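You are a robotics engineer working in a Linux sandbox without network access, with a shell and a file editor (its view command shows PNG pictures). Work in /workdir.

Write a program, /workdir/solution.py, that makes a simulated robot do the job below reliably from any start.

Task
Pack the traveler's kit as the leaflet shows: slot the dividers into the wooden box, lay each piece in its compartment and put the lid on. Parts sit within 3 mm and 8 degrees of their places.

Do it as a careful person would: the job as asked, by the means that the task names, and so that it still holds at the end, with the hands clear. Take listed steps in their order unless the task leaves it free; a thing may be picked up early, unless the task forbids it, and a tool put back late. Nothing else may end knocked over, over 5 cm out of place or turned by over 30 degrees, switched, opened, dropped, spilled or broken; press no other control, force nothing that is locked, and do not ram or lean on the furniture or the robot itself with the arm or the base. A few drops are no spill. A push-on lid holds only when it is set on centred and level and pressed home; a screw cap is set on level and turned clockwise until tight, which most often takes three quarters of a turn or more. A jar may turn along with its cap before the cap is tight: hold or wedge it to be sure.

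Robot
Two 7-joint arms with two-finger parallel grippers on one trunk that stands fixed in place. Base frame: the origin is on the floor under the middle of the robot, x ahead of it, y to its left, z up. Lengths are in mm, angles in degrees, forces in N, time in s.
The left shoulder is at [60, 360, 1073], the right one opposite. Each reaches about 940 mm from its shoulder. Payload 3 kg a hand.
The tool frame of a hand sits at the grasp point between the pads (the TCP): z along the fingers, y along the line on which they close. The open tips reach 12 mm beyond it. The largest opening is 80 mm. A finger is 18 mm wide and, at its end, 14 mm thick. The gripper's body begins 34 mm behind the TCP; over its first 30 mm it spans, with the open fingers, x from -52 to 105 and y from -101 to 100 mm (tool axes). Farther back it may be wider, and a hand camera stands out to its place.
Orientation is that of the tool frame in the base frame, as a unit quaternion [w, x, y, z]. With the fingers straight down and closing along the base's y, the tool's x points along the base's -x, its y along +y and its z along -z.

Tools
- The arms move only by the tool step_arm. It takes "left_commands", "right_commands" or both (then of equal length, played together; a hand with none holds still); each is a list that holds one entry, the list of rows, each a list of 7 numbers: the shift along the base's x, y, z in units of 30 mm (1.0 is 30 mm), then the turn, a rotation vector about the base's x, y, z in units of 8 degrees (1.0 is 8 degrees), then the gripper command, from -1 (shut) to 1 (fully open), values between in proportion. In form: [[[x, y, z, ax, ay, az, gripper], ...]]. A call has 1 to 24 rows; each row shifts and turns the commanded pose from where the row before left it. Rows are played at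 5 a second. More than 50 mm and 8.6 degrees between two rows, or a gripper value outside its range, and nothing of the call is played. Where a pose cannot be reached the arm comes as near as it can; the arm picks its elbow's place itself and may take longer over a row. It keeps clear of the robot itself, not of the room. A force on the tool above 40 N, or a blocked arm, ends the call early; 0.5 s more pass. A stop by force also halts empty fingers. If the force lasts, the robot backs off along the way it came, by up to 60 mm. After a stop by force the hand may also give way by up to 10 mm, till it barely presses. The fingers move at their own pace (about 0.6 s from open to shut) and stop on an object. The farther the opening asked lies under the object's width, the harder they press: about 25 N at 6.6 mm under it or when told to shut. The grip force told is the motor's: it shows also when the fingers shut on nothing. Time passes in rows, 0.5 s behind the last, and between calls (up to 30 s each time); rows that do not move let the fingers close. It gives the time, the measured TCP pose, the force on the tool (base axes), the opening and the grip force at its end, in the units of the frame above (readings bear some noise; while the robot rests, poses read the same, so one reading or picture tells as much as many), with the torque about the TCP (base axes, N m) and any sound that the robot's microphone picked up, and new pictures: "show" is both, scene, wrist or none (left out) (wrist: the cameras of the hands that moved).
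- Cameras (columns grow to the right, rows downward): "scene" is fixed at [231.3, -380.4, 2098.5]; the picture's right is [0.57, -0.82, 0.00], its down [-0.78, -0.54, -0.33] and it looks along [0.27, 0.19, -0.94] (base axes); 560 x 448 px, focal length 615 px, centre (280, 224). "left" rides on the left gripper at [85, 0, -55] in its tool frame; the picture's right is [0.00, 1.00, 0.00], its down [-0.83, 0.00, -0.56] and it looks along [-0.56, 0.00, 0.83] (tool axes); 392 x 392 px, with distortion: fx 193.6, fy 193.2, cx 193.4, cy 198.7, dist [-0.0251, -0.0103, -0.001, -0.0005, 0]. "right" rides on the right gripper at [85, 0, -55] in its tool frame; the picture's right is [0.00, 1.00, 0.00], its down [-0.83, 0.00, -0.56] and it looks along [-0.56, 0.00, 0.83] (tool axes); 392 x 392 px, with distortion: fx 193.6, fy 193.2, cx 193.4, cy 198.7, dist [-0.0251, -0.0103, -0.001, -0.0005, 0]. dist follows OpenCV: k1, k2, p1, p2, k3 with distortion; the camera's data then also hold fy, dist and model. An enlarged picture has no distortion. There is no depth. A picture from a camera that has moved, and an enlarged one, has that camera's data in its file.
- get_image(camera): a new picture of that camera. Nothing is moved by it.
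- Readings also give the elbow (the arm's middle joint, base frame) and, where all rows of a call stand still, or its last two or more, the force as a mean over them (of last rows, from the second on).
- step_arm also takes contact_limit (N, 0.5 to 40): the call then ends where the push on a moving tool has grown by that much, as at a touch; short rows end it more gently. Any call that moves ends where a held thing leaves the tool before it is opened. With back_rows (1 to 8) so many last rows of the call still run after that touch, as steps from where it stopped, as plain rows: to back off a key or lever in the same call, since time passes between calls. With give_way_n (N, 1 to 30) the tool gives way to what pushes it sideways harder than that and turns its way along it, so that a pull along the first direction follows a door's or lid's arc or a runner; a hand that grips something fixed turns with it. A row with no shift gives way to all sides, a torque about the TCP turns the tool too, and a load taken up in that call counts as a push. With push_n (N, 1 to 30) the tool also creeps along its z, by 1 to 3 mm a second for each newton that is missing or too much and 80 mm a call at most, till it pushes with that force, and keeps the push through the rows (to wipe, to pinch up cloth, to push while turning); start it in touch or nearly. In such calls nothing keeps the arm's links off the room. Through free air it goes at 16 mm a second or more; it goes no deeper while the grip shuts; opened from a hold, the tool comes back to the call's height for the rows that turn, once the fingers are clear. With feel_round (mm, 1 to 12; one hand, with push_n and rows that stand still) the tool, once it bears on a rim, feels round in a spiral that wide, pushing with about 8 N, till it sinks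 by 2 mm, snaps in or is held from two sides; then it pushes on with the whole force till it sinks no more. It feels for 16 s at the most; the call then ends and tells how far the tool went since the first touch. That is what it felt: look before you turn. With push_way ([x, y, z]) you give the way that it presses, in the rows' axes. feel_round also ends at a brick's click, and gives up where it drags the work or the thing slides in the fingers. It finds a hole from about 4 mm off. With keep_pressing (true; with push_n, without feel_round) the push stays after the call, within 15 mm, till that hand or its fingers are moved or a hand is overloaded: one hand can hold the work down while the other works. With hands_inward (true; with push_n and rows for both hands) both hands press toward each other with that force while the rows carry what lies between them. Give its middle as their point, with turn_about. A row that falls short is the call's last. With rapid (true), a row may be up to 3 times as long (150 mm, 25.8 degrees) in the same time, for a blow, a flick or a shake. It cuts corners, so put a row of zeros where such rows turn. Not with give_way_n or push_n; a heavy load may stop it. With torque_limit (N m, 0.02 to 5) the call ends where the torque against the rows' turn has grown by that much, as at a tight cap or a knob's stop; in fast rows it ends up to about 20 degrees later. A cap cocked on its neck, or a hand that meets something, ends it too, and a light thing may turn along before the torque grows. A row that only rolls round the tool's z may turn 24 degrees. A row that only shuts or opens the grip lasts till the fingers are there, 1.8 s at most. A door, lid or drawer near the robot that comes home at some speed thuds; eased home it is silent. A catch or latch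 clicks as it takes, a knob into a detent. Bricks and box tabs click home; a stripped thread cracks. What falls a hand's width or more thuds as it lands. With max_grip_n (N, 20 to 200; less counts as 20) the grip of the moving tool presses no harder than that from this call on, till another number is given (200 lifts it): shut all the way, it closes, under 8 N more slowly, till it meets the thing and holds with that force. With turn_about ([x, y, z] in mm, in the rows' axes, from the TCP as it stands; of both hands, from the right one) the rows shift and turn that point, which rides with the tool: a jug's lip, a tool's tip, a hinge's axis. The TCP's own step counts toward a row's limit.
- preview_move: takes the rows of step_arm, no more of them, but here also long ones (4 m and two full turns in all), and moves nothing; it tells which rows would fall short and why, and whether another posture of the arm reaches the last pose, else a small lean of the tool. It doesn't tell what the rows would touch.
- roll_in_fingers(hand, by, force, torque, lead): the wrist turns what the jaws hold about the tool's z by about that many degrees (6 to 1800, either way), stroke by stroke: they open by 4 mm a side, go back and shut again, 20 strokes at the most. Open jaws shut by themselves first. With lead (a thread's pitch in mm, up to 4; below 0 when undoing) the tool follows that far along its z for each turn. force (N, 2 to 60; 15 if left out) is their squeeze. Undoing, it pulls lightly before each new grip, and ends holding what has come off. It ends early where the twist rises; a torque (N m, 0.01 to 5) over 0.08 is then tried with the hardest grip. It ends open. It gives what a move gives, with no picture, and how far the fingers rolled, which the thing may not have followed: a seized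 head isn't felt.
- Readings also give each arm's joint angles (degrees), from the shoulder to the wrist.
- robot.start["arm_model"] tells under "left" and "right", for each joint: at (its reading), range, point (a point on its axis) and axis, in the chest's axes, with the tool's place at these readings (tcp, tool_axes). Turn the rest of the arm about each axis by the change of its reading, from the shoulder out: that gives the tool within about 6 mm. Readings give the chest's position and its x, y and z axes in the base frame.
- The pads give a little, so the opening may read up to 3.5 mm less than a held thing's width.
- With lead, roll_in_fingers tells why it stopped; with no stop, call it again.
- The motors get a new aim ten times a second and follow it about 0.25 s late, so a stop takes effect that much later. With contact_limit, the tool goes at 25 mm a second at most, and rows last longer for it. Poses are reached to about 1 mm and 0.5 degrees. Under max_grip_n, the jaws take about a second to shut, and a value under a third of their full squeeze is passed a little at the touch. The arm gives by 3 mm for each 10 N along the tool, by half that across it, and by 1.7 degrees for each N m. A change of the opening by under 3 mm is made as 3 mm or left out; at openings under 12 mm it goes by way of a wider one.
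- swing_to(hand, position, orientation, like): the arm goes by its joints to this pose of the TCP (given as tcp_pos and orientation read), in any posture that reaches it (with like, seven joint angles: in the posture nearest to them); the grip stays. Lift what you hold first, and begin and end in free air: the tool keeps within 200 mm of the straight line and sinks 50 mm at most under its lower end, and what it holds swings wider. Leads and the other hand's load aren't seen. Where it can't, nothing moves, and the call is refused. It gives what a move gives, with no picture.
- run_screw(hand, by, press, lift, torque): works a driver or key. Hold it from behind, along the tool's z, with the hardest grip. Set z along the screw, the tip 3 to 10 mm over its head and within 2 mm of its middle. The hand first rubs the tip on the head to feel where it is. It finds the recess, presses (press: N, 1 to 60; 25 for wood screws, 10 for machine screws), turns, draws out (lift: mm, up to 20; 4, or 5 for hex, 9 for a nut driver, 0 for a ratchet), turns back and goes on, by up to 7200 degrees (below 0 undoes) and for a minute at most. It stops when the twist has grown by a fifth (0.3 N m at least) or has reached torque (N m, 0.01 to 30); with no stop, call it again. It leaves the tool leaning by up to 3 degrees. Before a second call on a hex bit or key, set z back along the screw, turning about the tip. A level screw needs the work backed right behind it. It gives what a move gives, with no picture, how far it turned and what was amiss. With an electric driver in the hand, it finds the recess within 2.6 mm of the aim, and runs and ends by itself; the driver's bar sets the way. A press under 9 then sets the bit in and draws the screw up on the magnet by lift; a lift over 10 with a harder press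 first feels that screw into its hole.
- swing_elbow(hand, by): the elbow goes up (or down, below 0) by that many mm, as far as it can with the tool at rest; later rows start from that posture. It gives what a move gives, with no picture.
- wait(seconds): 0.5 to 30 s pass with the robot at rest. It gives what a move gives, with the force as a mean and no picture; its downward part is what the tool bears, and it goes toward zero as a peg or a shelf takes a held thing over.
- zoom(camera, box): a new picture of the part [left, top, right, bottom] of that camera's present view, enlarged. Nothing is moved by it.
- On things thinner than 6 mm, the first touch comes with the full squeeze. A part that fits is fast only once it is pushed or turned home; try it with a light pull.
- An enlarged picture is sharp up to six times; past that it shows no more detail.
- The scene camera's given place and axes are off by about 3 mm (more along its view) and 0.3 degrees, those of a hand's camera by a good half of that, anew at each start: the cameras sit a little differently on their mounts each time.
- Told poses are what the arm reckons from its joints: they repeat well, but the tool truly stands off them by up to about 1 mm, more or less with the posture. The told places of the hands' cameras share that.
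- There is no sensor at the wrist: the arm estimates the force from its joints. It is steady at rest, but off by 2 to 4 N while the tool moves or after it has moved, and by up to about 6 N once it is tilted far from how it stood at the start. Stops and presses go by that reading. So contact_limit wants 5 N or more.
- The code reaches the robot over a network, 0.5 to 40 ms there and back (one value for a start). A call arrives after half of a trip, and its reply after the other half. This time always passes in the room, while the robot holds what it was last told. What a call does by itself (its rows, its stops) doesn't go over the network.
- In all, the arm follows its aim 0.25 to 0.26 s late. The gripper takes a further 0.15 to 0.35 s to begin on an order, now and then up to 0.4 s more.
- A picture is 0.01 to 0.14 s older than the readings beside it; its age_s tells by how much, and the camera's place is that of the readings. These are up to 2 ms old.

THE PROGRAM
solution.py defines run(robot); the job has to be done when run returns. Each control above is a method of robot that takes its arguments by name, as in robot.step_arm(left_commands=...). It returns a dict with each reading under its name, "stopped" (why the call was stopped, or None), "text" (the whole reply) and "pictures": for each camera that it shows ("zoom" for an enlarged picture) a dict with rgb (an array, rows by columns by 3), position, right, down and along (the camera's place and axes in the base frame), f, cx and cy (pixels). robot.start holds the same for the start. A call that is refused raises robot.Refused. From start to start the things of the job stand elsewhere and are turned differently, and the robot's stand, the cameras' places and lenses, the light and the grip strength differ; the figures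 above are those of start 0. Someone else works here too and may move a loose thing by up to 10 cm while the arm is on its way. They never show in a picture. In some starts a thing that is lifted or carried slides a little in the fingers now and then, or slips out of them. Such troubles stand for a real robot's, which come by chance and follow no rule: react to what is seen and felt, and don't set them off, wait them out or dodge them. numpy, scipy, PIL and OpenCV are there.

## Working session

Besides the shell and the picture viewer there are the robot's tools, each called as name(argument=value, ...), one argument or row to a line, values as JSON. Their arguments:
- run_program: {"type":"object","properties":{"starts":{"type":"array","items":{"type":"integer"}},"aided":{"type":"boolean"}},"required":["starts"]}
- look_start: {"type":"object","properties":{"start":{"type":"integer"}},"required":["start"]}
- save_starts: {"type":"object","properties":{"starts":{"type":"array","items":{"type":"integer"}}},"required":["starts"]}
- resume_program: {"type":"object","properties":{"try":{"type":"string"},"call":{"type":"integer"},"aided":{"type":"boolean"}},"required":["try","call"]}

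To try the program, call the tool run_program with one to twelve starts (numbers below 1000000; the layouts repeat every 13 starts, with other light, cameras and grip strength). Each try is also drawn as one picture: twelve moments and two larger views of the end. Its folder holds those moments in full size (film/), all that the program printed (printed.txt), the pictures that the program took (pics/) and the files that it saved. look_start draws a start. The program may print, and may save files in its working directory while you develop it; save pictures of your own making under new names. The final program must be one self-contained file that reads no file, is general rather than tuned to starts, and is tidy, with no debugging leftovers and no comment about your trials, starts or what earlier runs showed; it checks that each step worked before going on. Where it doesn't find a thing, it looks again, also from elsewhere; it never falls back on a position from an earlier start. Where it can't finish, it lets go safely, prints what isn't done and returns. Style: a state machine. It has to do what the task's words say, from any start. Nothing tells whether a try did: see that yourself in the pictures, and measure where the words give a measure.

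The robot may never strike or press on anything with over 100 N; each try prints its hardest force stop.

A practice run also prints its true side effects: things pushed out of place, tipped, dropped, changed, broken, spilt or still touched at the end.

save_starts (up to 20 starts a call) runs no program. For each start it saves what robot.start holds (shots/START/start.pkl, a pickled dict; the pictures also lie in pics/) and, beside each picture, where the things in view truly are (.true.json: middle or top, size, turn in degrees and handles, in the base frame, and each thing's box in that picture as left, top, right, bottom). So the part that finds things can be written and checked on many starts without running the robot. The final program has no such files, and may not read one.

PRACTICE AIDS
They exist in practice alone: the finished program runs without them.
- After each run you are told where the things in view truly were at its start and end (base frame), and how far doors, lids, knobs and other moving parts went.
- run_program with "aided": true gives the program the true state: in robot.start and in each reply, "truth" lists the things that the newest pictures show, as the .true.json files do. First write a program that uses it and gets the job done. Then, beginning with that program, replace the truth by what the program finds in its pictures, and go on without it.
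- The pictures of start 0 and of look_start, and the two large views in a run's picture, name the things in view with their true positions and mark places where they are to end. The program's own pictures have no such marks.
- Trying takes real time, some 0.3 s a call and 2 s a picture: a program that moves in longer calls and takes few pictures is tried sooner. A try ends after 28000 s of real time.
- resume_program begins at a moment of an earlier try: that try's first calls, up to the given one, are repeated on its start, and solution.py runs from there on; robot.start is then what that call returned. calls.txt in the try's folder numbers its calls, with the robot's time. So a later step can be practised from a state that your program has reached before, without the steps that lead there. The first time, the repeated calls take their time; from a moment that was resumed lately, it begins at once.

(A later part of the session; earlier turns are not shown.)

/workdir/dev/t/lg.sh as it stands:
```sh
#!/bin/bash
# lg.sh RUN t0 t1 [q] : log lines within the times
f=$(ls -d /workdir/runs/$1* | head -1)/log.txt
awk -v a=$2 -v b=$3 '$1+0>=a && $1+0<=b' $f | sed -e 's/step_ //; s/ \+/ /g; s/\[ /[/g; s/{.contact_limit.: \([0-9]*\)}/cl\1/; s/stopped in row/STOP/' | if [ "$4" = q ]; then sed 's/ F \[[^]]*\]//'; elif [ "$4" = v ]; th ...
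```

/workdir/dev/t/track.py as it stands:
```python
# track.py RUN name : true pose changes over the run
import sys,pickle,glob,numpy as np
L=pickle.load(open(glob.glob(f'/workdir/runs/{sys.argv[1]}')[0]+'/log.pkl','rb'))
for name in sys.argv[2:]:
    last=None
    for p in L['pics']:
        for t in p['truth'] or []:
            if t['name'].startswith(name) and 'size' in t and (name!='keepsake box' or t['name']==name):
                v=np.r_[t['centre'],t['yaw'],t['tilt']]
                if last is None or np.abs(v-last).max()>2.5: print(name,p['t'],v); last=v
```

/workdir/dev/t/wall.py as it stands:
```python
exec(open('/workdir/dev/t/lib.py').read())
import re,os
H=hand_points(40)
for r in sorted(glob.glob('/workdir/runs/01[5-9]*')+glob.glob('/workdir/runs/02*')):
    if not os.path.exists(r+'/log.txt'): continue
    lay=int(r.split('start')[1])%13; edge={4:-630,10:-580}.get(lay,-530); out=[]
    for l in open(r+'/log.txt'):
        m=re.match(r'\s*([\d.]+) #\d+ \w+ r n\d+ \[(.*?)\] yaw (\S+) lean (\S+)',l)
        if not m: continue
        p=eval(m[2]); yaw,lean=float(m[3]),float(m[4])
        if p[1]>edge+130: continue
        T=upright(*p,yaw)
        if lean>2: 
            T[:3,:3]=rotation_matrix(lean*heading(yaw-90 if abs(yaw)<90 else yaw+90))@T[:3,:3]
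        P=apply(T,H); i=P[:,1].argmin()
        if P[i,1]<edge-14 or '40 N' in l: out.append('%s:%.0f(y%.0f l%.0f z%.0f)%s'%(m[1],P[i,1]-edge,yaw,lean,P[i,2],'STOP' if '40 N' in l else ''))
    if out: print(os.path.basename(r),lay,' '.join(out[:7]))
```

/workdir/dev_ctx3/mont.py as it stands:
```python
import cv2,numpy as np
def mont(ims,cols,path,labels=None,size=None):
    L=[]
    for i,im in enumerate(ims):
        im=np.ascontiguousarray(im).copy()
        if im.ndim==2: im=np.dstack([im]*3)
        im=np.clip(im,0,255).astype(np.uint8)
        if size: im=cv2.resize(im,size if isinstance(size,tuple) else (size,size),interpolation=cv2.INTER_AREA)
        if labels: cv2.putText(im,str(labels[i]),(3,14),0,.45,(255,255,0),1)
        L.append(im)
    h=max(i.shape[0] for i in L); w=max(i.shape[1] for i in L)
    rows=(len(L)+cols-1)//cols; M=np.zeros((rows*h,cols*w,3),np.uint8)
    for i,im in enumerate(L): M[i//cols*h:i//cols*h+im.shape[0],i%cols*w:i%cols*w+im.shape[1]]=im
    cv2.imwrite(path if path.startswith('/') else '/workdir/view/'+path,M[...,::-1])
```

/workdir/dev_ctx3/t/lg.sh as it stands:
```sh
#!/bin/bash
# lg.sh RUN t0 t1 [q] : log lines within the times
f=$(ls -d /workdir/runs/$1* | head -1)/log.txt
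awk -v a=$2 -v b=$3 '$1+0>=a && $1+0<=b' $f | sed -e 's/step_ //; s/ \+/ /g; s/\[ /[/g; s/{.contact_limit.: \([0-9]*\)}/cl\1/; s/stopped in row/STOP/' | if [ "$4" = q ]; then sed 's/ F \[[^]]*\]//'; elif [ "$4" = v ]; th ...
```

```bash
cd /workdir && W=190 dev/t/lg.sh 023_start33 440 470 ; echo; W=190 dev/t/lg.sh 023_start24 385 440; python3 dev/t/wall.py 2>&1 | tail -25 | cut -c1-260
```

```text
 440.6 #349 r n8 [735.1, -270.7, 827.3] yaw 60.0 lean 0.1 w 34.0 F [-1.4, -0.7, -1.9] 
 441.7 #350 swing r n0 [734.9, -270.4, 828.3] yaw 59.9 lean 0.1 w 34.0 F [-0.1, -1.8, -2.6] 
 443.6 #351 r n7 [748.0, -200.5, 828.1] yaw 100.6 lean 0.2 w 34.0 F [-1.9, -0.7, -0.8] 
 444.6 #352 swing r n0 [747.5, -200.1, 827.9] yaw 100.6 lean 0.2 w 34.0 F [-0.5, -0.9, -1.0] 
 444.6 held86 manila tags v[77] q0.99 [748. -199.9 808. ] -79.7/0.1 moved [0.6 0.3 0.3] 0.0 err [-0. 1.1 0.3] -0.7 tilt 0
 444.6 slip xyz [0.6 -0.3 -0.3] pitch -0.0
 444.6 fit87 box v[78] q0.88 [769.2 -126.6 740.2] -79.4/0.0 moved [0.9 -0.1 0.2] 0.0 err [1.2 0.4 0.2] -0.4 tilt 0
 445.9 #355 r n3 [748.2, -201.3, 808.0] yaw 100.6 lean 0.3 w 34.0 F [-0.9, -0.8, 0.3] 
 448.4 #356 r n10 [748.1, -201.0, 777.5] yaw 100.6 lean 0.3 w 34.0 F [0.3, -1.1, -0.4] cl6 
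 450.0 #357 r n3 [748.2, -200.9, 777.6] yaw 100.6 lean 0.3 w 37.0 F [0.3, -1.1, -0.2] 
 451.4 #358 r n4 [747.9, -200.9, 802.7] yaw 100.6 lean 0.3 w 37.0 F [-0.2, -1.8, -1.6] 
 451.4 STATE choose manila tags
 451.4 STATE verify manila tags
 452.1 #359 r n1 [747.7, -201.0, 827.7] yaw 100.6 lean 0.2 w 37.0 F [-2.3, -0.8, -0.2] 
 453.5 #360 r n2 [748.2, -201.0, 880.1] yaw 100.6 lean 0.3 w 79.9 F [0.8, -1.8, -0.8] 
 455.7 #361 r n8 [772.1, -195.5, 880.1] yaw 53.0 lean 0.2 w 79.9 F [-1.0, -0.4, -1.1] 
 457.6 #362 r n7 [791.5, -190.6, 880.7] yaw 12.7 lean 0.0 w 79.9 F [-1.2, -1.4, -0.3] 
 458.7 #363 swing r n0 [791.7, -190.8, 880.2] yaw 13.0 lean 0.1 w 79.9 F [-0.4, -0.7, -0.1] 
 458.7 fit88 box v[79] q0.90 [769.2 -125.7 740.4] -79.4/0.0 moved [-0.9 0.2 0.4] -0.0 err [1.2 1.3 0.4] -0.4 tilt 0
 458.7 fit89 manila tags v[80] q0.97 [748.7 -200.5 745.4] -79.7/0.0 moved [0.7 0.6 0. ] -0.3 err [0.7 1.5 0.7] -0.7 tilt 0
 458.7 off manila tags [0.7 0.6 0. ] -0.3 lean 0.0
 458.7 STATE choose manila tags
 460.1 #366 r n3 [791.5, -191.1, 955.9] yaw 13.0 lean 0.1 w 79.9 F [-1.3, -2.0, -0.1] 
 461.8 #367 r n6 [809.8, -354.2, 955.5] yaw -6.7 lean 0.2 w 79.9 F [-0.9, -0.1, -1.3] 
 462.9 #368 r n3 [824.6, -419.9, 955.4] yaw -6.5 lean 0.3 w 79.9 F [-1.4, -0.4, -2.5] 
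 462.9 ident90 red tape v[81] q0.98 [932.5 -458.2 740. ] 0.0/0.0 moved [0.2 1.4 0. ] 0.0 err [-0.5 -0.2 0.5] 34.0 tilt 0
 462.9 STATE plan_packing red tape
 462.9 STATE plan_clearing red tape
 462.9 STATE fetch red tape
 464.2 #370 r n3 [810.1, -354.6, 956.3] yaw -6.5 lean 0.0 w 44.9 F [-0.2, -1.4, -1.6] 
 465.6 #371 r n4 [809.9, -354.1, 955.7] yaw -10.0 lean 17.8 w 44.9 F [-0.9, -0.2, 0.1] 
 467.4 #372 r n5 [921.2, -454.3, 955.5] yaw -10.6 lean 29.2 w 44.9 F [-1.3, -0.4, 0.8] STOP 5 (right hand): the force on the tool passed its limit at 40 N (the readings are from after the st
 467.4 SETBACK the right arm was stopped: STOP 5 (right hand): the force on the tool passed its limit at 40 N (the readings are from after the stop); the commanded pose is now the measured o
 467.4 >> Setback: the right arm was stopped: STOP 5 (right hand): the force on the tool passed its limit at 40 N (the readings are from after the stop); the commanded pose is now the measur
 467.4 STATE recover red tape
 468.1 #373 r n1 [921.1, -454.1, 955.1] yaw -10.4 lean 29.1 w 44.9 F [-2.0, -1.4, 0.2] 
 468.8 #374 r n1 [921.1, -454.0, 955.2] yaw -10.4 lean 29.2 w 44.9 F [-2.0, -1.4, 0.2] 
 468.8 STATE survey red tape

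 385.2 #285 r n4 [788.8, -212.0, 798.8] yaw -46.3 lean 0.3 w 41.8 F [-0.3, 0.3, -1.9] 
 385.2 STATE choose tree tin
 385.2 STATE verify tree tin
 386.0 #286 r n1 [788.7, -212.0, 827.5] yaw -46.3 lean 0.2 w 41.8 F [0.2, -1.0, -1.2] 
 386.9 #287 r n2 [788.8, -211.7, 879.6] yaw -46.3 lean 0.1 w 79.7 F [-0.3, -1.6, 0.1] 
 389.4 #288 r n10 [809.9, -207.4, 880.3] yaw 11.6 lean 0.2 w 79.7 F [-1.1, -0.3, -0.6] 
 390.4 #289 swing r n0 [810.0, -207.7, 880.3] yaw 11.5 lean 0.1 w 79.7 F [0.7, 1.6, -0.4] 
 391.1 #290 r n1 [814.0, -206.9, 879.9] yaw 11.5 lean 0.1 w 79.7 F [-0.3, -0.5, 0.4] 
 391.1 fit80 box v[58] q0.90 [757. -132.2 739.5] 88.7/0.0 moved [-0.4 -0.4 -0.5] -0.0 err [-1. -1.2 -0.5] -0.3 tilt 0
 391.1 ident81 tree tin v[59] q0.90 [790.9 -213. 744.5] 88.7/0.0 moved [-0.5 -1.3 0. ] -0.0 err [-0.1 -1. -0.5] 0.7 tilt 0
 391.1 off tree tin [-0.5 -1.3 0. ] -0.0 lean 0.0
 391.1 STATE choose tree tin
 392.0 #293 r n1 [809.9, -207.4, 879.9] yaw 11.5 lean 0.2 w 79.7 F [0.3, 0.2, -1.2] 
 393.7 #294 r n6 [726.8, -355.7, 880.0] yaw -9.8 lean 0.3 w 79.7 F [0.2, 1.0, 0.0] 
 394.8 #295 r n3 [726.3, -421.9, 880.1] yaw -9.6 lean 0.2 w 79.7 F [-0.3, -1.5, 0.7] 
 394.8 ident82 teal tape v[60] q0.94 [683.1 -462.7 740. ] 0.0/0.0 moved [1. 2.7 0. ] 0.0 err [-0.9 -0.7 0.5] 25.0 tilt 0
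 394.8 STATE plan_packing teal tape
 394.8 STATE fetch teal tape
 396.0 #297 r n3 [726.4, -356.7, 879.7] yaw -9.6 lean 0.0 w 44.6 F [-1.1, -1.4, -0.3] 
 398.5 #298 r n10 [683.2, -356.3, 879.7] yaw 45.0 lean 0.1 w 44.6 F [-0.6, -1.2, -0.3] 
 400.6 #299 r n4 [683.1, -462.0, 880.4] yaw 44.8 lean 0.1 w 44.6 F [-0.1, -0.9, -0.4] 
 401.5 #300 r n2 [683.1, -462.3, 828.0] yaw 44.9 lean 0.1 w 44.6 F [1.0, -0.2, -0.1] 
 401.5 fit83 teal tape v[61] q0.99 [684.6 -462.4 740. ] 0.0/0.0 moved [1.4 0.3 0. ] 0.0 err [0.6 -0.4 0.5] 25.0 tilt 0
 402.9 #302 r n4 [684.5, -461.5, 778.5] yaw 44.8 lean 0.1 w 44.6 F [-0.5, -0.9, -0.4] 
 404.6 #303 r n6 [684.9, -461.5, 760.5] yaw 44.8 lean 0.3 w 44.6 F [-0.4, -0.8, 0.0] cl10 
 406.4 #304 r n1 [684.9, -461.6, 760.5] yaw 44.8 lean 0.3 w 0.0 F [-0.3, -0.7, 0.1] 
 406.4 SETBACK the fingers found no teal tape
 406.4 >> Setback: the fingers found no teal tape.
 406.4 STATE recover teal tape
 407.4 #305 r n1 [684.9, -461.6, 760.5] yaw 44.8 lean 0.3 w 8.0 F [-0.2, -0.7, 0.2] 
 409.8 #306 r n9 [684.8, -461.6, 828.1] yaw 44.8 lean 0.1 w 8.0 F [-1.0, -0.6, -0.4] 
 409.8 STATE survey teal tape
 412.1 #307 r n9 [684.4, -461.4, 1085.2] yaw 44.7 lean 0.2 w 79.5 F [0.1, -1.0, -0.3] 
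 414.4 #308 r n9 [622.2, -193.9, 1085.7] yaw 41.4 lean 0.1 w 79.5 F [-0.9, -1.1, -0.7] 
 415.3 #309 swing r n0 [622.3, -193.4, 1085.0] yaw 41.5 lean 0.1 w 79.5 F [-1.0, -2.0, 1.0] 
 417.4 #310 r n8 [567.9, 37.6, 1084.9] yaw 37.7 lean 0.2 w 79.5 F [-0.1, -0.8, 0.0] 
 418.4 #311 swing r n0 [568.5, 37.4, 1085.0] yaw 37.8 lean 0.0 w 79.5 F [-1.2, -0.9, -1.5] 
 420.5 #313 r n8 [674.0, -160.8, 1085.2] yaw 17.9 lean 0.4 w 79.5 F [0.0, -0.9, -0.5] 
 422.5 #315 r n7 [705.8, -356.2, 1085.0] yaw -2.1 lean 0.3 w 79.5 F [-1.1, -0.3, 0.9] 
 423.8 #316 swing r n0 [705.2, -355.8, 1084.3] yaw -1.9 lean 0.2 w 79.5 F [-0.4, -2.2, -0.7] 
 424.6 #317 r n1 [705.1, -381.6, 1084.8] yaw -1.9 lean 0.3 w 79.5 F [1.7, -2.0, 0.3] 
 424.6 fit84 box v[62, 63, 64] q0.76 [756.8 -133.3 739.2] 88.4/0.0 moved [0.7 -0.8 -0.8] -1.6 err [-1.2 -2.3 -0.8] -0.6 tilt 0
 424.6 fit85 lid v[62, 63, 64] q0.73 [809. 125.2 740. ] 84.2/0.0 moved [-0.4 -0.7 0. ] -0.1 err [-1. -1.8 -10.5] -179.8 tilt 0
 424.6 fit86 divider rest v[62, 63, 64] q0.68 [599.7 117.9 740. ] 90.4/0.0 moved [-0.4 -0.7 0. ] -0.4 
 424.6 fit87 pink tickets v[62, 63, 64] q0.80 [607.5 -72.4 740. ] 13.0/0.0 moved [0.3 -0.5 0. ] 0.1 err [-1.5 -2.4 0. ] 0.0 tilt 0
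 424.6 fit88 stamp box v[62, 63, 64] q0.56 [648.4 -359.8 740. ] 68.1/0.0 moved [0.3 0.4 0. ] 0.1 err [-2.6 -2.8 -0.1] 0.1 tilt 0
 424.6 fit89 teal tape v[62, 63, 64] q0.00 [684.2 -464.1 740. ] 0.0/0.0 moved [1.1 -1.5 0. ] 0.0 err [48.2 15.9 0.5] 40.0 tilt 0
 424.6 fit90 red tape v[62, 63, 64] q0.61 [842.2 -349.3 740. ] 0.0/0.0 moved [0.4 -0.4 0. ] 0.0 err [0.2 -2.3 0.5] 36.0 tilt 0
 424.6 fit91 manila tags v[62, 63, 64] q0.88 [880.5 -423.9 740. ] 4.9/0.0 moved [0.1 0.7 0. ] 0.1 err [-2.5 -0.9 0.4] -0.1 tilt 0
 424.6 fit92 key rest v[62, 63, 64] q0.63 [628.8 -162.5 740. ] 88.6/0.0 moved [0.1 -0.3 0. ] -0.3 
 424.6 fit93 teal tape v[62, 63, 64] q0.84 [633.7 -482.7 740. ] 0.0/0.0 moved [-0.3 -0.7 0. ] 0.0 err [-2.3 -2.7 0.5] 40.0 tilt 0
 424.6 STATE choose teal tape
 427.2 #319 r n2 [678.2, -421.3, 1084.9] yaw -12.2 lean 0.2 w 79.5 F [0.7, 0.3, 0.1] 
 429.9 #320 r n7 [677.9, -422.7, 880.3] yaw -11.9 lean 0.3 w 79.5 F [-0.2, -1.0, -0.4] 
 429.9 ident94 teal tape v[65] q0.96 [634.6 -480.8 740. ] 0.0/0.0 moved [0.9 1.9 0. ] 0.0 err [-1.4 -0.8 0.5] 40.0 tilt 0
 429.9 STATE plan_packing teal tape
 429.9 STATE fetch teal tape
 431.1 #322 r n3 [677.6, -356.8, 880.6] yaw -11.9 lean 0.1 w 44.6 F [-1.0, -0.1, -0.2] 
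 433.2 #323 r n8 [634.2, -356.6, 880.1] yaw -60.3 lean 0.1 w 44.6 F [-1.6, -0.7, -0.6] 
 434.5 #324 r n4 [634.2, -481.4, 880.2] yaw -60.0 lean 0.3 w 44.6 F [0.9, 0.1, 0.0] 
 435.4 #325 r n2 [634.3, -481.3, 828.2] yaw -60.0 lean 0.3 w 44.6 F [-0.4, -2.2, 0.8] 
 435.4 fit95 teal tape v[66] q0.98 [634.2 -480.2 740. ] 0.0/0.0 moved [-0.4 0.6 0. ] 0.0 err [-1.8 -0.2 0.5] 40.0 tilt 0
 436.7 #327 r n4 [634.1, -481.5, 795.9] yaw -60.0 lean 0.1 w 44.6 F [-1.4, 1.0, 0.3] STOP 4 (right hand): the force on the tool passed its limit at 40 N (the readings are from after the stop
 436.7 SETBACK the right arm was stopped: STOP 4 (right hand): the force on the tool passed its limit at 40 N (the readings are from after the stop); the commanded pose is now the measured o
 436.7 >> Setback: the right arm was stopped: STOP 4 (right hand): the force on the tool passed its limit at 40 N (the readings are from after the stop); the commanded pose is now the measur
 436.7 STATE recover teal tape
 437.4 #328 r n1 [634.1, -481.5, 796.0] yaw -60.0 lean 0.1 w 44.6 F [-2.1, -0.3, 0.5] 
 438.9 #329 r n5 [634.1, -481.4, 828.0] yaw -60.0 lean 0.1 w 44.6 F [-1.0, -1.8, -0.2] 
 438.9 STATE survey teal tape
015_start2 2 243.8:-17(y-79 l0 z959) 244.7:-17(y-79 l0 z909) 246.1:-18(y-79 l0 z853) 247.8:-17(y-79 l0 z835) 249.4:-17(y-79 l0 z835) 250.7:-18(y-79 l0 z850) 251.8:-18(y-79 l0 z908)
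016_start4 4 352.6:-21(y132 l0 z908) 353.7:-21(y132 l0 z851) 355.2:-21(y132 l0 z835) 356.7:-21(y132 l0 z835) 358.0:-21(y132 l0 z960) 373.6:-14(y-48 l0 z918) 375.0:-14(y-48 l0 z863)
018_start1 1 239.7:-21(y-7 l18 z870) 240.8:-21(y-8 l18 z812) 242.3:-21(y-8 l18 z797) 243.6:-21(y-8 l18 z797) 244.9:-21(y-7 l18 z919) 253.6:-18(y-33 l0 z970) 254.7:-18(y-33 l0 z918)
018_start9 9 516.0:-20(y-73 l0 z970) 516.9:-19(y-73 l0 z919) 518.5:-20(y-73 l0 z862) 520.2:-20(y-73 l0 z844) 521.9:-20(y-73 l0 z844) 523.3:-20(y-73 l0 z859) 524.6:-20(y-73 l0 z918)
019_start0 0 429.1:-50(y41 l15 z1019) 430.0:-51(y41 l15 z969) 431.4:-51(y41 l15 z913) 433.1:-51(y41 l15 z894) 434.8:-51(y41 l15 z895) 436.1:-51(y41 l15 z910) 437.2:-51(y41 l15 z968)
019_start3 3 401.4:-18(y150 l33 z969) 402.4:-17(y150 l33 z969) 403.6:-18(y150 l33 z873) 405.0:-19(y150 l33 z816) 406.7:-18(y150 l33 z798) 408.3:-18(y150 l33 z798) 409.6:-18(y150 l33 z813)
019_start6 6 234.5:-21(y-3 l15 z920) 235.8:-21(y-3 l15 z821) 238.3:-20(y-3 l15 z797) 239.0:-20(y-3 l15 z797) 241.4:-20(y-3 l15 z869) 243.5:-20(y-3 l15 z1124) 763.0:-21(y106 l0 z960)
019_start7 7 264.9:-16(y52 l0 z960) 266.0:-16(y52 l0 z908) 267.5:-15(y52 l0 z858) 269.2:-15(y52 l0 z839) 270.3:-15(y52 l0 z839) 271.8:-15(y52 l0 z854) 272.9:-16(y52 l0 z908)
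019_start8 8 259.8:-19(y-62 l0 z970) 260.8:-20(y-62 l0 z919) 262.2:-20(y-62 l0 z864) 263.9:-20(y-62 l0 z846) 265.6:-20(y-62 l0 z846) 266.9:-20(y-62 l0 z860) 268.0:-20(y-62 l0 z919)
020_start0 0 459.1:-50(y41 l15 z1018) 460.0:-51(y41 l15 z968) 461.4:-50(y41 l15 z913) 463.1:-50(y41 l15 z894) 464.3:-51(y41 l15 z894) 465.6:-50(y41 l15 z910) 466.7:-51(y41 l15 z969)
020_start10 10 271.8:-17(y-44 l21 z870) 272.9:-17(y-44 l21 z813) 274.4:-17(y-44 l21 z798) 275.8:-17(y-44 l21 z798) 277.1:-17(y-44 l21 z920)
020_start11 11 268.4:-18(y-60 l0 z970) 269.3:-19(y-60 l0 z919) 270.7:-19(y-60 l0 z863) 272.4:-19(y-60 l0 z845) 274.0:-19(y-60 l0 z845) 275.3:-19(y-60 l0 z860) 276.5:-19(y-60 l0 z918)
020_start2 2 284.6:-21(y-73 l0 z970) 285.5:-21(y-73 l0 z918) 286.9:-21(y-73 l0 z863) 288.6:-21(y-73 l0 z845) 290.2:-21(y-73 l0 z845) 291.6:-21(y-73 l0 z860) 292.7:-21(y-73 l0 z918)
020_start5 5 303.2:-16(y-71 l0 z970) 304.3:-17(y-71 l0 z918) 305.7:-17(y-71 l0 z868) 307.4:-17(y-71 l0 z849) 309.1:-17(y-71 l0 z849) 310.5:-17(y-71 l0 z864) 311.6:-17(y-71 l0 z918)
020_start6 6 236.6:-21(y-3 l15 z920) 237.9:-21(y-3 l15 z820) 239.8:-21(y-3 l15 z810) 241.1:-21(y-3 l15 z810) 733.6:-31(y15 l23 z952) 734.4:-28(y15 l24 z989) 735.8:-41(y25 l22 z978)STOP
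020_start7 7 222.2:-16(y51 l0 z960) 223.1:-16(y51 l0 z908) 224.5:-14(y51 l0 z857) 547.2:-18(y160 l36 z997) 548.5:-18(y160 l36 z872) 549.9:-18(y160 l36 z816) 551.7:-18(y160 l36 z797)
022_start16 3 308.1:-84(y-92 l20 z1062) 309.1:-85(y-92 l20 z969) 311.2:-85(y-92 l20 z957) 312.4:-85(y-92 l20 z957) 317.7:-25(y-92 l20 z956) 422.4:-17(y150 l33 z974) 423.8:-17(y150 l33 z872)
022_start17 4 344.8:-20(y132 l0 z908) 345.9:-20(y132 l0 z850) 347.4:-21(y132 l0 z835) 349.0:-21(y132 l0 z835) 350.3:-20(y132 l0 z960) 365.8:-15(y-48 l0 z970) 366.7:-15(y-48 l0 z918)
022_start19 6 224.8:-19(y-8 l12 z919) 225.7:-20(y-8 l12 z868) 227.1:-20(y-8 l12 z814) 228.7:-21(y-8 l12 z808) 230.0:-20(y-8 l12 z808) 230.7:-20(y-8 l12 z808) 232.8:-20(y-8 l12 z866)
022_start20 7 258.0:-17(y51 l0 z960) 258.9:-17(y51 l0 z908) 260.3:-15(y51 l0 z857) 262.0:-15(y51 l0 z840) 263.6:-15(y51 l0 z840) 265.0:-15(y51 l0 z855) 266.1:-15(y51 l0 z907)
023_start19 6 224.6:-21(y-8 l12 z918) 225.5:-20(y-8 l12 z869) 226.9:-20(y-8 l12 z812) 228.7:-20(y-8 l12 z795) 230.1:-20(y-8 l12 z795) 231.5:-19(y-8 l12 z809) 232.6:-19(y-8 l12 z868)
023_start21 8 224.0:-22(y-62 l0 z970) 224.9:-22(y-62 l0 z918) 226.3:-22(y-62 l0 z864) 228.1:-23(y-62 l0 z845) 229.7:-23(y-62 l0 z845) 231.0:-22(y-62 l0 z860) 232.2:-22(y-62 l0 z918)
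023_start24 11 268.2:-18(y-60 l0 z970) 269.1:-18(y-60 l0 z919) 269.9:-18(y-60 l0 z918) 270.6:-18(y-60 l0 z918) 272.9:-18(y-60 l0 z1175) 274.1:-18(y-60 l0 z1175) 299.1:-19(y-60 l0 z970)
023_start29 3 346.1:-19(y150 l33 z974) 347.4:-19(y150 l33 z873) 348.8:-19(y150 l33 z817) 350.5:-18(y150 l33 z797) 352.1:-18(y150 l33 z798) 353.4:-18(y150 l33 z813) 354.6:-18(y150 l33 z871)
023_start33 7 218.4:-16(y51 l0 z960) 219.5:-16(y51 l0 z908) 220.9:-15(y51 l0 z857) 222.7:-15(y51 l0 z839) 224.4:-14(y51 l0 z838) 225.9:-15(y51 l0 z854) 227.0:-15(y51 l0 z908)
```

```bash
cd /workdir && cat dev/t/svreg.py; cat dev/t/refit.py; cat dev/t/lib.py
```

```text
# replays find_things on logged survey pictures
exec(open('/workdir/dev/t/refit.py').read().split("\nif __name__")[0])
import os
_fit=fit
for r in sorted(sum((glob.glob(f'/workdir/runs/{n}*') for n in sys.argv[1:]),[])):
    L=pickle.load(open(r+'/log.pkl','rb'))
    f=[f for f in L['fits'] if f['name']=='key rest'][0]
    for v in f['views']: L['pics'][v]['rgb']=cv2.imdecode(L['pics'][v]['png'],1)
    vs=[mkview(L['pics'][v],f['mount']) for v in f['views']]
    P=Packer.__new__(Packer); P.todo=list(PLACES); P.world=World({},P.find_borders(vs))
    P.set_box(L['fits'][0]['out']); Q=[]
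    def fit(views,name,*a,**k):
        o,q=_fit(views,name,*a,**k)
        if name not in DIVIDERS: Q.append('%s %.2f'%(name[:3],q))
        return o,q
    t=time.time(); P.find_things(vs,list(PLACES),{})
    T=sum((L['pics'][v]['truth'] for v in f['views']),[]); bad=[]
    for n in PLACES:
        if n not in P.world.poses: bad.append(n+' missing'); continue
        e=min([np.hypot(*(P.world.poses[n][:2,3]-t_['centre'][:2])) for t_ in T if t_['name']==TN[n]] or [-9])
        if abs(e)>4: bad.append('%s %.0f'%(n,e))
    print(os.path.basename(r),'%.0fs'%(time.time()-t),' '.join(Q),bad,np.round(P.world.borders['near'][:2,3]))
exec(open('/workdir/dev/t/show.py').read().split("\nif __name__")[0])
TN['first short divider']=TN['second short divider']='short divider'
def terr(L,f,pose):
    name=f['name']; c=apply(pose,(0,0,KINDS[name].size[2]/2))
    T=[t for t in (L['pics'][f['views'][-1]]['truth'] or []) if t['name']==TN.get(name) and 'size' in t]
    if not T: return None
    t=min(T,key=lambda t:np.linalg.norm(c-t['centre'])); return np.r_[c-t['centre'],wrap(yaw_of(pose)-t['yaw'],180)]
def refit(L,i):
    f=L['fits'][i]; vs=[mkview(L['pics'][v],f['mount']) for v in f['views']]
    return (fit if f['kind']=='fit' else identify)(vs,f['name'],f['init'],*f['a'],**f['k'])
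if __name__=='__main__':
    L=loadrun(sys.argv[1]); print({p['rgb'].shape for p in L['pics']})
    for i,f in enumerate(L['fits']):
        if len(sys.argv)>2 and str(i) not in sys.argv[2:]: continue
        o,q=refit(L,i); a,b=terr(L,f,f['out']),terr(L,f,o)
        print(i,f['name'][:12],'q %.2f->%.2f'%(f['q'],q),'' if a is None else (a.round(1).tolist(),b.round(1).tolist()))
import sys,pickle,glob,time; sys.path.insert(0,'/workdir/dev')
exec(''.join(open(f).read() for f in sorted(glob.glob('/workdir/dev/p[0-9].py'))))
from layouts import truth
from mont import mont
def mkview(p,mount=np.eye(4)):
    T=np.eye(4); T[:3,:3]=p['R']; T[:3,3]=p['tcp']
    v=View(p,T,p['w'],mount); v.rgb=p['rgb']; return v
def draw(v,pose,edges,screens=(),sc=2,im=None,col=(0,255,0)):
    if im is None: im=cv2.resize(v.rgb,None,fx=sc,fy=sc,interpolation=cv2.INTER_CUBIC)
    P=apply(pose,edges[:,:3]); k=facing(edges,apply(inverse(pose),v.camera()[:3,3]))
    k&=v.shows(P,screens)
    for u in v.project(P[k]): cv2.circle(im,tuple(np.rint(((u+.5)*sc-.5)*16).astype(int).tolist()),16,col,-1,cv2.LINE_AA,4)
    return im

TN={'box':'keepsake box','lid':'keepsake box lid','divider rest':'divider rest','key rest':'key rest','long divider':'long divider','bee tin':'bee seal tin','tree tin':'tree seal tin','teal tape':'teal washi tape','stamp box':'postage stamp box','pink tickets':'pink ticket bundle','manila tags':'manila tag bundle','red tape':'red washi tape','key':'little brass key'}
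def alltruth(s):
    T={}
    for k in (s%13,s%13+13):
        if k<20: T.update(truth(k))
    o=glob.glob(f'/workdir/runs/008_start{s%13}/out.pkl')
    if o:
        for p in pickle.load(open(o[0],'rb'))['survey']:
            for t in p['truth']:
                if 'short' not in t['name'] and 'size' in t: T.setdefault(t['name'],t)
    return T
def tpose(t): return frame([*t['centre'][:2],t['foot_top_z'][0]],t['yaw'])
```

```bash
cd /workdir && W=200 dev/t/lg.sh 023_start17 585 607; echo; W=200 dev/t/lg.sh 023_start21 640 654
```

```text
 586.4 #460 r n11 [700.1, -297.1, 774.4] yaw 89.2 lean 0.2 w 2.6 F [0.7, 0.5, -0.7] cl6 
 587.9 #461 r n3 [700.1, -297.1, 774.4] yaw 89.2 lean 0.2 w 13.5 F [0.8, 0.5, -0.6] 
 589.2 #462 r n4 [700.0, -296.9, 799.2] yaw 89.2 lean 0.2 w 13.5 F [-0.6, 0.2, -1.3] 
 589.2 STATE choose key
 589.2 STATE verify key
 590.1 #463 r n1 [699.5, -296.3, 827.9] yaw 89.2 lean 0.2 w 13.5 F [0.6, 1.4, -1.0] 
 591.5 #464 r n2 [700.2, -296.6, 879.8] yaw 89.2 lean 0.3 w 79.6 F [0.4, -0.1, -0.8] 
 593.4 #465 r n7 [722.3, -293.7, 879.4] yaw 47.6 lean 0.1 w 79.6 F [-1.0, -1.4, 0.0] 
 595.3 #466 r n7 [745.1, -290.8, 879.9] yaw 5.5 lean 0.2 w 79.6 F [-0.3, 0.0, -1.1] 
 596.4 #467 swing r n0 [744.6, -291.3, 880.2] yaw 5.7 lean 0.0 w 79.6 F [0.6, 0.4, -0.8] 
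 596.4 fit105 box v[97] q0.94 [734.2 -227. 740.3] -90.6/0.0 moved [0.4 -1.3 0.3] 0.3 err [-1.8 -1. 0.3] 0.4 tilt 0
 596.4 ident106 key v[98] q0.83 [699.9 -296.5 760. ] -90.7/0.0 moved [0.4 0.9 0. ] -0.1 err [-2.1 -0.5 0.2] 0.3 tilt 0
 596.4 off key [0.4 0.9 0. ] -0.1 lean 0.0
 596.4 STATE choose key
 596.4 STATE verify key
 598.0 #470 r n4 [812.5, -207.8, 879.0] yaw 11.3 lean 0.3 w 79.6 F [-0.4, 0.6, -1.6] 
 598.0 fit107 box v[99] q0.95 [734.6 -227. 739.4] -90.6/0.0 moved [-0. 0.4 -0.6] 0.0 err [-1.4 -1. -0.6] 0.4 tilt 0
 598.0 fit108 red tape v[100] q0.94 [769.2 -217.7 759.4] -90.6/0.0 moved [0.9 0. 0. ] 0.0 err [-0.8 -0.7 -0.1] -159.6 tilt 0
 598.0 off red tape [0.9 0. 0. ] 0.0 lean 0.0
 598.0 STATE choose red tape
 598.0 STATE verify red tape
 599.5 #473 r n4 [744.4, -290.9, 880.6] yaw 5.6 lean 0.4 w 79.6 F [0.8, -0.2, -0.1] 
 599.5 fit109 box v[101] q0.93 [734.2 -226.8 739.8] -90.6/0.0 moved [-0.2 -0.4 -0.2] -0.0 err [-1.8 -0.8 -0.2] 0.4 tilt 0
 599.5 fit110 manila tags v[102] q0.90 [700.5 -296.8 744.8] -90.1/0.0 moved [1.3 1.5 0. ] 0.4 err [-0.5 -1.8 0.2] -0.1 tilt 0
 599.5 off manila tags [1.3 1.5 0. ] 0.4 lean 0.0
 599.5 >> 600 mani [1.3 1.5] 0
 599.5 STATE drag manila tags
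 601.5 #476 r n6 [701.3, -296.6, 880.0] yaw -30.3 lean 0.3 w 20.3 F [1.4, 0.0, -1.4] 
 602.9 #477 r n4 [700.4, -295.7, 783.4] yaw -30.1 lean 0.3 w 20.3 F [-0.4, 0.7, 0.2] 
 604.4 #478 r n10 [700.9, -295.9, 776.6] yaw -30.1 lean 0.2 w 20.3 F [0.9, 3.0, 0.8] cl5 STOP 5 (right hand): the force on the tool changed by as much as was asked; the commanded pose now lies on the 
 605.6 #479 r n8 [701.1, -296.4, 776.6] yaw -30.1 lean 0.2 w 20.3 F [0.7, 2.7, 1.1] cl5 STOP 3 (right hand): the force on the tool changed by as much as was asked; the commanded pose now lies on the r
 605.6 SETBACK the fingertips did not meet the manila tags
 605.6 >> Setback: the fingertips did not meet the manila tags.
 605.6 STATE recover manila tags
 606.3 #480 r n1 [701.2, -296.3, 776.6] yaw -30.1 lean 0.2 w 20.3 F [0.7, 2.7, 1.0] 

 641.8 #500 r n7 [760.2, -205.1, 880.1] yaw 53.9 lean 0.3 w 79.8 F [1.2, -1.0, 0.0] 
 643.7 #501 r n7 [781.8, -200.0, 879.3] yaw 12.3 lean 0.2 w 79.8 F [1.8, 1.8, 0.2] 
 644.8 #502 swing r n0 [781.9, -200.6, 880.2] yaw 12.4 lean 0.1 w 79.8 F [0.2, 0.4, -1.6] 
 644.8 fit108 box v[100] q0.91 [765.6 -138. 739.9] -84.4/0.0 moved [0.7 0.1 -0.1] 0.0 err [0.6 -1. -0.1] -0.4 tilt 0
 644.8 ident109 key v[101] q0.87 [738.5 -210.9 759.6] -84.7/0.0 moved [0.5 0.4 0. ] -0.3 err [-0.5 -0.9 -0.1] 0.3 tilt 0
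 644.8 off key [0.5 0.4 0. ] -0.3 lean 0.0
 644.8 STATE choose key
 644.8 STATE verify key
 646.2 #505 r n3 [793.6, -126.6, 879.4] yaw 17.7 lean 0.2 w 79.8 F [1.0, 0.3, 0.0] 
 646.2 fit110 box v[102] q0.89 [765.2 -137.8 740.1] -84.3/0.0 moved [-0.1 -0.4 0.1] 0.0 err [0.2 -0.8 0.1] -0.3 tilt 0
 646.2 fit111 red tape v[103] q0.95 [798.7 -124.7 760.1] -84.3/0.0 moved [0.7 0.2 0. ] 0.0 err [0.7 -0.7 0.6] -24.3 tilt 0
 646.2 off red tape [0.7 0.2 0. ] 0.0 lean 0.0
 646.2 STATE choose red tape
 646.2 STATE verify red tape
 647.6 #508 r n3 [781.4, -200.0, 879.8] yaw 12.6 lean 0.2 w 79.8 F [1.2, 2.0, 1.1] 
 647.6 fit112 box v[104] q0.91 [765.7 -138.2 740.6] -84.4/0.0 moved [0.5 0.4 0.6] -0.0 err [0.7 -1.2 0.6] -0.4 tilt 0
 647.6 fit113 manila tags v[105] q0.96 [738.4 -208.5 745.6] -84.1/0.0 moved [-1.8 0.4 0. ] 0.3 err [1.4 -1.5 0.9] -0.1 tilt 0
 647.6 off manila tags [-1.8 0.4 0. ] 0.3 lean 0.0
 647.6 STATE drag manila tags
 649.3 #511 r n4 [738.4, -208.3, 879.7] yaw -9.3 lean 0.1 w 20.3 F [0.8, 0.0, -0.2] 
 650.6 #512 r n4 [738.5, -208.4, 784.0] yaw -9.2 lean 0.1 w 20.3 F [1.0, 0.7, 1.2] 
 652.2 #513 r n10 [738.4, -208.5, 777.8] yaw -9.2 lean 0.1 w 20.3 F [-0.3, 1.6, 1.3] cl5 STOP 5 (right hand): the force on the tool changed by as much as was asked; the commanded pose now lies on the 
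 653.4 #514 r n8 [739.2, -208.4, 777.7] yaw -9.2 lean 0.1 w 20.3 F [-0.2, 2.1, 1.3] cl5 STOP 3 (right hand): the force on the tool changed by as much as was asked; the commanded pose now lies on the r
 653.4 SETBACK the fingertips did not meet the manila tags
 653.4 >> Setback: the fingertips did not meet the manila tags.
 653.4 STATE recover manila tags
```

```bash
cd /workdir && grep -n "STATE.*bee" runs/023_start19/log.txt | head -40 | tr '\n' ';' | cut -c1-900; echo; python3 dev/t/track.py 023_start19 'bee seal tin' | tail -40 | cut -c1-150
```

```text
206: 220.4 STATE plan_packing bee tin;207: 220.4 STATE plan_clearing bee tin;208: 220.4 STATE fetch bee tin;218: 231.5 STATE stage bee tin;224: 237.7 STATE choose bee tin;230: 242.4 STATE plan_packing bee tin;231: 242.4 STATE fetch bee tin;243: 253.8 STATE lay bee tin;255: 267.5 STATE choose bee tin;256: 267.5 STATE verify bee tin;264: 272.5 STATE drag bee tin;272: 284.4 STATE choose bee tin;273: 284.4 STATE verify bee tin;281: 288.5 STATE drag bee tin;289: 300.5 STATE choose bee tin;290: 300.5 STATE verify bee tin;299: 305.9 STATE drag bee tin;306: 315.9 STATE choose bee tin;307: 315.9 STATE verify bee tin;315: 320.4 STATE drag bee tin;322: 331.1 STATE choose bee tin;323: 331.1 STATE verify bee tin;331: 335.3 STATE choose bee tin;691: 651.4 STATE choose bee tin;

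bee seal tin 9.2 [ 877. -448.  748.  -18.    0.]
bee seal tin 242.4 [ 838. -440.  748.  -18.    0.]
bee seal tin 260.9 [764. -32. 817. -87.   0.]
bee seal tin 272.5 [764. -29. 753. -89.   0.]
bee seal tin 288.5 [764. -32. 753. -88.   0.]
bee seal tin 388.8 [765. -31. 753. -85.   0.]
```

```bash
cd /workdir && W=170 dev/t/lg.sh 023_start19 237 336 | grep -v swing
```

```text
 237.7 #171 r n3 [838.6, -439.7, 756.8] yaw -7.6 lean 12.0 w 50.4 F [-0.5, -0.7, -0.6] 
 237.7 STATE choose bee tin
 239.0 #172 r n4 [838.4, -439.6, 879.5] yaw -7.7 lean 12.0 w 50.4 F [-1.3, -0.8, -1.2] 
 240.2 #173 r n3 [810.1, -355.7, 880.1] yaw -7.8 lean 12.1 w 50.4 F [-0.4, -0.9, -3.3] 
 241.3 #174 r n3 [809.8, -355.7, 880.4] yaw -5.7 lean 0.2 w 50.4 F [-1.4, -0.4, -2.5] 
 242.4 #175 r n3 [825.3, -421.4, 879.5] yaw -5.7 lean 0.0 w 50.4 F [-0.2, -0.2, 0.6] 
 242.4 ident44 bee tin v[36] q0.89 [838.9 -440.3 740. ] -17.4/0.0 moved [-0.8 -0.7 0. ] -0.0 err [0.9 -0.3 0. ] 0.6 tilt 0
 242.4 STATE plan_packing bee tin
 242.4 STATE fetch bee tin
 243.8 #177 r n3 [809.2, -356.3, 879.7] yaw -5.8 lean 0.3 w 50.4 F [-0.7, -0.7, -1.0] 
 245.5 #178 r n6 [810.7, -355.7, 880.3] yaw 27.5 lean 0.3 w 50.4 F [-0.6, -0.7, -1.4] 
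 246.6 #179 r n3 [838.6, -439.5, 880.5] yaw 27.5 lean 0.1 w 50.4 F [-0.7, -0.7, -2.7] 
 247.6 #180 r n2 [839.1, -440.0, 828.2] yaw 27.5 lean 0.1 w 50.4 F [0.9, -1.2, -2.5] 
 247.6 fit45 bee tin v[37] q0.88 [838.7 -439.7 740. ] -17.4/0.0 moved [-0.3 0.6 0. ] -0.0 err [0.7 0.3 0. ] 0.6 tilt 0
 249.0 #182 r n4 [838.4, -439.5, 777.0] yaw 27.5 lean 0.2 w 50.4 F [-0.3, -1.6, -1.5] 
 250.8 #183 r n6 [838.7, -439.5, 758.6] yaw 27.5 lean 0.3 w 50.4 F [-0.9, -2.5, -0.9] cl10 
 252.4 #184 r n1 [838.6, -439.5, 758.5] yaw 27.5 lean 0.2 w 38.8 F [-0.9, -2.4, -1.0] 
 252.4 held46 bee tin v[38] q0.76 [839.2 -439.2 740.8] -17.4/2.7 moved [0.5 0.5 0.8] -0.0 err [0.9 0.6 0.8] 0.6 tilt 0
 252.4 slip xyz [0.2 0. -0.8] pitch -2.7
 253.8 #186 r n4 [838.3, -439.6, 773.5] yaw 27.5 lean 0.2 w 38.8 F [-0.2, -2.1, -2.5] 
 253.8 STATE lay bee tin
 254.9 #187 r n3 [838.8, -439.5, 828.3] yaw 27.5 lean 0.2 w 38.8 F [0.8, 0.8, -4.1] 
 256.5 #188 r n5 [810.1, -356.6, 828.2] yaw 27.4 lean 0.2 w 38.8 F [0.3, -2.1, 0.0] 
 258.8 #189 r n9 [785.4, -182.2, 827.8] yaw -5.0 lean 0.2 w 38.4 F [-1.8, -1.0, -2.4] 
 260.9 #190 r n8 [764.6, -31.7, 828.0] yaw -33.1 lean 0.3 w 38.4 F [0.0, -0.6, -2.5] 
 260.9 held47 bee tin v[39] q0.68 [764.1 -31.6 811. ] -78.1/0.4 moved [-0.8 -0.9 0.8] -0.1 err [0.1 0.5 2. ] 8.9 tilt 0
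 260.9 slip xyz [0.5 -0.1 -0.7] pitch 2.4
 260.9 fit48 box v[40] q0.81 [747.5 -116.2 741. ] -78.4/0.0 moved [-0.2 0.7 1. ] 0.1 err [0.5 -0.2 1. ] 0.6 tilt 0
 262.3 #193 r n3 [764.8, -30.5, 808.3] yaw -33.6 lean 0.1 w 38.4 F [-1.7, -0.3, -2.5] 
 265.1 #194 r n11 [764.4, -31.0, 773.9] yaw -33.6 lean 0.1 w 38.4 F [0.5, 1.3, -2.8] cl6 
 266.2 #195 r n3 [764.8, -30.9, 774.0] yaw -33.6 lean 0.1 w 41.2 F [0.3, 1.4, -0.6] 
 267.5 #196 r n4 [764.7, -30.9, 798.3] yaw -33.6 lean 0.1 w 41.2 F [-1.5, 0.9, -2.7] 
 267.5 STATE choose bee tin
 267.5 STATE verify bee tin
 268.4 #197 r n1 [764.3, -31.5, 827.1] yaw -33.6 lean 0.1 w 41.2 F [-0.7, 0.5, -3.0] 
 269.9 #198 r n2 [765.1, -30.9, 879.3] yaw -33.6 lean 0.1 w 80.0 F [-0.4, -0.4, -1.2] 
 272.5 #199 r n10 [757.4, -33.9, 879.4] yaw 25.0 lean 0.4 w 80.0 F [0.4, -0.9, 0.0] 
 272.5 fit49 box v[41] q0.87 [747.1 -116.2 740.4] -78.5/0.0 moved [-0.1 -0.4 0.4] -0.1 err [0.1 -0.2 0.4] 0.5 tilt 0
 272.5 ident50 bee tin v[42] q0.83 [764.5 -28.6 745.4] -88.5/0.0 moved [-2.8 0. 0. ] -10.0 err [0.5 0.4 0.4] 0.5 tilt 0
 272.5 off bee tin [-2.8 0. 0. ] -10.0 lean 0.0
 272.5 >> 272 bee [-2.8 0. ] -10
 272.5 STATE drag bee tin
 274.9 #202 r n7 [764.3, -28.2, 879.4] yaw 61.3 lean 0.2 w 13.6 F [-0.3, 0.1, -3.6] 
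 277.1 #204 r n3 [764.6, -29.0, 785.4] yaw 61.6 lean 0.2 w 13.6 F [-0.9, -0.8, 0.4] 
 279.1 #205 r n10 [765.2, -28.4, 774.0] yaw 61.6 lean 0.2 w 13.6 F [-0.7, -1.1, 0.1] cl5 STOP 8 (right hand): the force on the tool changed by as much as was asked; the c
 280.3 #206 r n6 [765.1, -28.0, 773.9] yaw 61.6 lean 0.2 w 13.6 F [-0.9, -1.0, 0.5] cl5 STOP 3 (right hand): the force on the tool changed by as much as was asked; the co
 283.2 #207 r n12 [765.3, -28.8, 773.9] yaw 71.4 lean 0.2 w 13.6 F [-1.4, 2.2, 7.6] {'push_n': 8, 'push_way': [0, 0, -1]} 
 284.4 #208 r n3 [764.8, -31.4, 780.3] yaw 71.4 lean 0.0 w 13.6 F [-0.2, -0.2, -0.4] 
 284.4 STATE choose bee tin
 284.4 STATE verify bee tin
 285.3 #209 r n2 [764.7, -31.6, 827.6] yaw 71.4 lean 0.0 w 13.6 F [-2.5, -1.9, -3.6] 
 286.4 #210 r n2 [764.8, -31.5, 880.0] yaw 71.4 lean 0.1 w 80.0 F [-0.7, 0.2, -0.8] 
 288.5 #211 r n8 [757.7, -35.3, 880.2] yaw 25.1 lean 0.0 w 80.0 F [0.1, -0.6, -2.6] 
 288.5 fit51 box v[43] q0.88 [747. -116.4 740.6] -78.5/0.0 moved [0.2 -0.1 0.6] 0.0 err [0. -0.4 0.6] 0.5 tilt 0
 288.5 ident52 bee tin v[44] q0.82 [764.7 -31.5 745.6] -87.5/0.0 moved [-0.2 -0.3 0. ] -9.0 err [0.7 0.5 0.6] 0.5 tilt 0
 288.5 off bee tin [-0.2 -0.3 0. ] -9.0 lean 0.0
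 288.5 >> 288 bee [-0.2 -0.3] -9
 288.5 STATE drag bee tin
 291.3 #214 r n9 [764.9, -32.3, 879.8] yaw -27.5 lean 0.2 w 14.4 F [-0.7, -0.2, -0.4] 
 293.5 #216 r n3 [765.0, -30.9, 785.7] yaw -27.4 lean 0.1 w 14.4 F [-0.2, 1.0, -1.8] 
 295.4 #217 r n10 [764.8, -30.9, 774.1] yaw -27.4 lean 0.1 w 14.4 F [1.7, 2.5, -1.0] cl5 STOP 7 (right hand): the force on the tool changed by as much as was asked; the c
 296.6 #218 r n6 [764.8, -31.1, 774.1] yaw -27.4 lean 0.1 w 14.4 F [1.1, 2.3, -1.4] cl5 STOP 3 (right hand): the force on the tool changed by as much as was asked; the co
 299.3 #219 r n11 [765.6, -29.5, 773.8] yaw -18.4 lean 0.3 w 14.0 F [-2.8, 4.1, 7.6] {'push_n': 8, 'push_way': [0, 0, -1]} 
 300.5 #220 r n3 [765.1, -31.6, 779.1] yaw -18.4 lean 0.2 w 14.4 F [0.2, 0.6, -2.7] 
 300.5 STATE choose bee tin
 300.5 STATE verify bee tin
 301.4 #221 r n2 [765.0, -31.3, 828.2] yaw -18.4 lean 0.2 w 14.4 F [-1.2, -0.1, -2.2] 
 302.8 #222 r n2 [765.2, -31.3, 880.2] yaw -18.4 lean 0.3 w 80.0 F [-0.9, -1.0, -0.7] 
 305.0 #223 r n8 [757.6, -35.0, 880.2] yaw 24.8 lean 0.4 w 80.0 F [0.2, -0.5, -1.7] 
 305.9 fit53 box v[45] q0.87 [747.2 -116.6 740.5] -78.5/0.0 moved [0.2 0.1 0.5] -0.1 err [0.2 -0.6 0.5] 0.5 tilt 0
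 305.9 ident54 bee tin v[46] q0.83 [764.9 -32.1 745.5] -87.5/0.0 moved [0.2 -0.4 0. ] -9.0 err [-0.1 -0.1 0.5] -0.5 tilt 0
 305.9 off bee tin [0.2 -0.4 0. ] -9.0 lean 0.0
 305.9 >> 306 bee [0.2 -0.4] -9
 305.9 STATE drag bee tin
 307.6 #227 r n4 [765.3, -31.8, 879.6] yaw 47.8 lean 0.2 w 13.6 F [0.3, -0.4, -1.3] 
 308.9 #228 r n3 [765.1, -31.7, 785.6] yaw 47.6 lean 0.2 w 13.6 F [0.3, -1.2, -1.6] 
 310.9 #229 r n10 [765.7, -31.9, 774.2] yaw 47.6 lean 0.1 w 13.6 F [-0.3, -0.7, -1.1] cl5 STOP 7 (right hand): the force on the tool changed by as much as was asked; the 
 312.1 #230 r n6 [765.8, -32.0, 774.1] yaw 47.6 lean 0.2 w 13.6 F [-0.7, -1.5, -1.6] cl5 STOP 3 (right hand): the force on the tool changed by as much as was asked; the c
 314.8 #231 r n11 [766.4, -29.6, 773.9] yaw 56.6 lean 0.2 w 13.6 F [-0.4, 0.0, 8.7] {'push_n': 8, 'push_way': [0, 0, -1]} 
 315.9 #232 r n3 [765.2, -31.6, 779.1] yaw 56.6 lean 0.2 w 13.6 F [-0.1, -1.1, -1.9] 
 315.9 STATE choose bee tin
 315.9 STATE verify bee tin
 316.9 #233 r n2 [765.4, -31.6, 827.8] yaw 56.6 lean 0.2 w 13.6 F [-0.2, -0.2, -1.4] 
 318.6 #234 r n2 [765.5, -31.6, 880.3] yaw 56.6 lean 0.3 w 80.0 F [-1.0, -1.0, -3.6] 
 320.4 #235 r n6 [758.3, -35.7, 879.7] yaw 24.7 lean 0.3 w 80.0 F [-1.3, -1.0, -1.5] 
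 320.4 fit55 box v[47] q0.87 [747.1 -116.4 740.3] -78.5/0.0 moved [-0.2 -0.1 0.3] 0.0 err [0.1 -0.4 0.3] 0.5 tilt 0
 320.4 ident56 bee tin v[48] q0.83 [765.9 -31.8 745.3] -86.5/0.0 moved [0.3 0.8 0. ] -8.0 err [-0.1 0.2 0.3] 0.5 tilt 0
 320.4 off bee tin [0.3 0.8 0. ] -8.0 lean 0.0
 320.4 >> 320 bee [0.3 0.8] -8
 320.4 STATE drag bee tin
 323.1 #238 r n9 [765.6, -32.3, 879.7] yaw -26.6 lean 0.5 w 14.0 F [-1.2, 0.8, -1.4] 
 324.2 #239 r n3 [765.8, -32.4, 784.8] yaw -26.4 lean 0.4 w 14.0 F [-2.2, 0.4, -1.4] 
 326.1 #240 r n10 [766.5, -32.0, 774.1] yaw -26.4 lean 0.4 w 14.0 F [-1.9, -0.6, 0.1] cl5 STOP 7 (right hand): the force on the tool changed by as much as was asked; the 
 327.2 #241 r n6 [766.5, -32.5, 774.1] yaw -26.4 lean 0.4 w 14.0 F [-1.1, 0.1, -0.3] cl5 STOP 3 (right hand): the force on the tool changed by as much as was asked; the c
 330.0 #242 r n11 [766.1, -31.3, 773.8] yaw -18.8 lean 0.2 w 14.0 F [-1.0, 1.0, 8.0] {'push_n': 8, 'push_way': [0, 0, -1]} 
 331.1 #243 r n3 [764.7, -32.7, 779.0] yaw -18.8 lean 0.4 w 14.0 F [-2.1, 0.0, -3.8] 
 331.1 STATE choose bee tin
 331.1 STATE verify bee tin
 332.1 #244 r n2 [764.5, -32.4, 827.8] yaw -18.8 lean 0.3 w 14.0 F [-1.0, -1.5, -3.4] 
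 333.1 #245 r n2 [764.9, -32.1, 880.3] yaw -18.8 lean 0.5 w 79.6 F [0.1, 0.5, -2.1] 
 335.3 #246 r n8 [757.3, -35.1, 879.4] yaw 25.4 lean 0.3 w 79.6 F [-0.1, 0.2, -1.2] 
 335.3 fit57 box v[49] q0.87 [747.1 -116.3 740.7] -78.5/0.0 moved [-0.1 0.1 0.7] -0.0 err [0.1 -0.3 0.7] 0.5 tilt 0
 335.3 ident58 bee tin v[50] q0.84 [765.6 -31. 745.7] -85.5/0.0 moved [-0.5 0.6 0. ] -7.0 err [0.6 0. 0.7] 0.5 tilt 0
 335.3 off bee tin [-0.5 0.6 0. ] -7.0 lean 0.0
 335.3 >> 335 bee [-0.5 0.6] -7
 335.3 STATE choose bee tin
```

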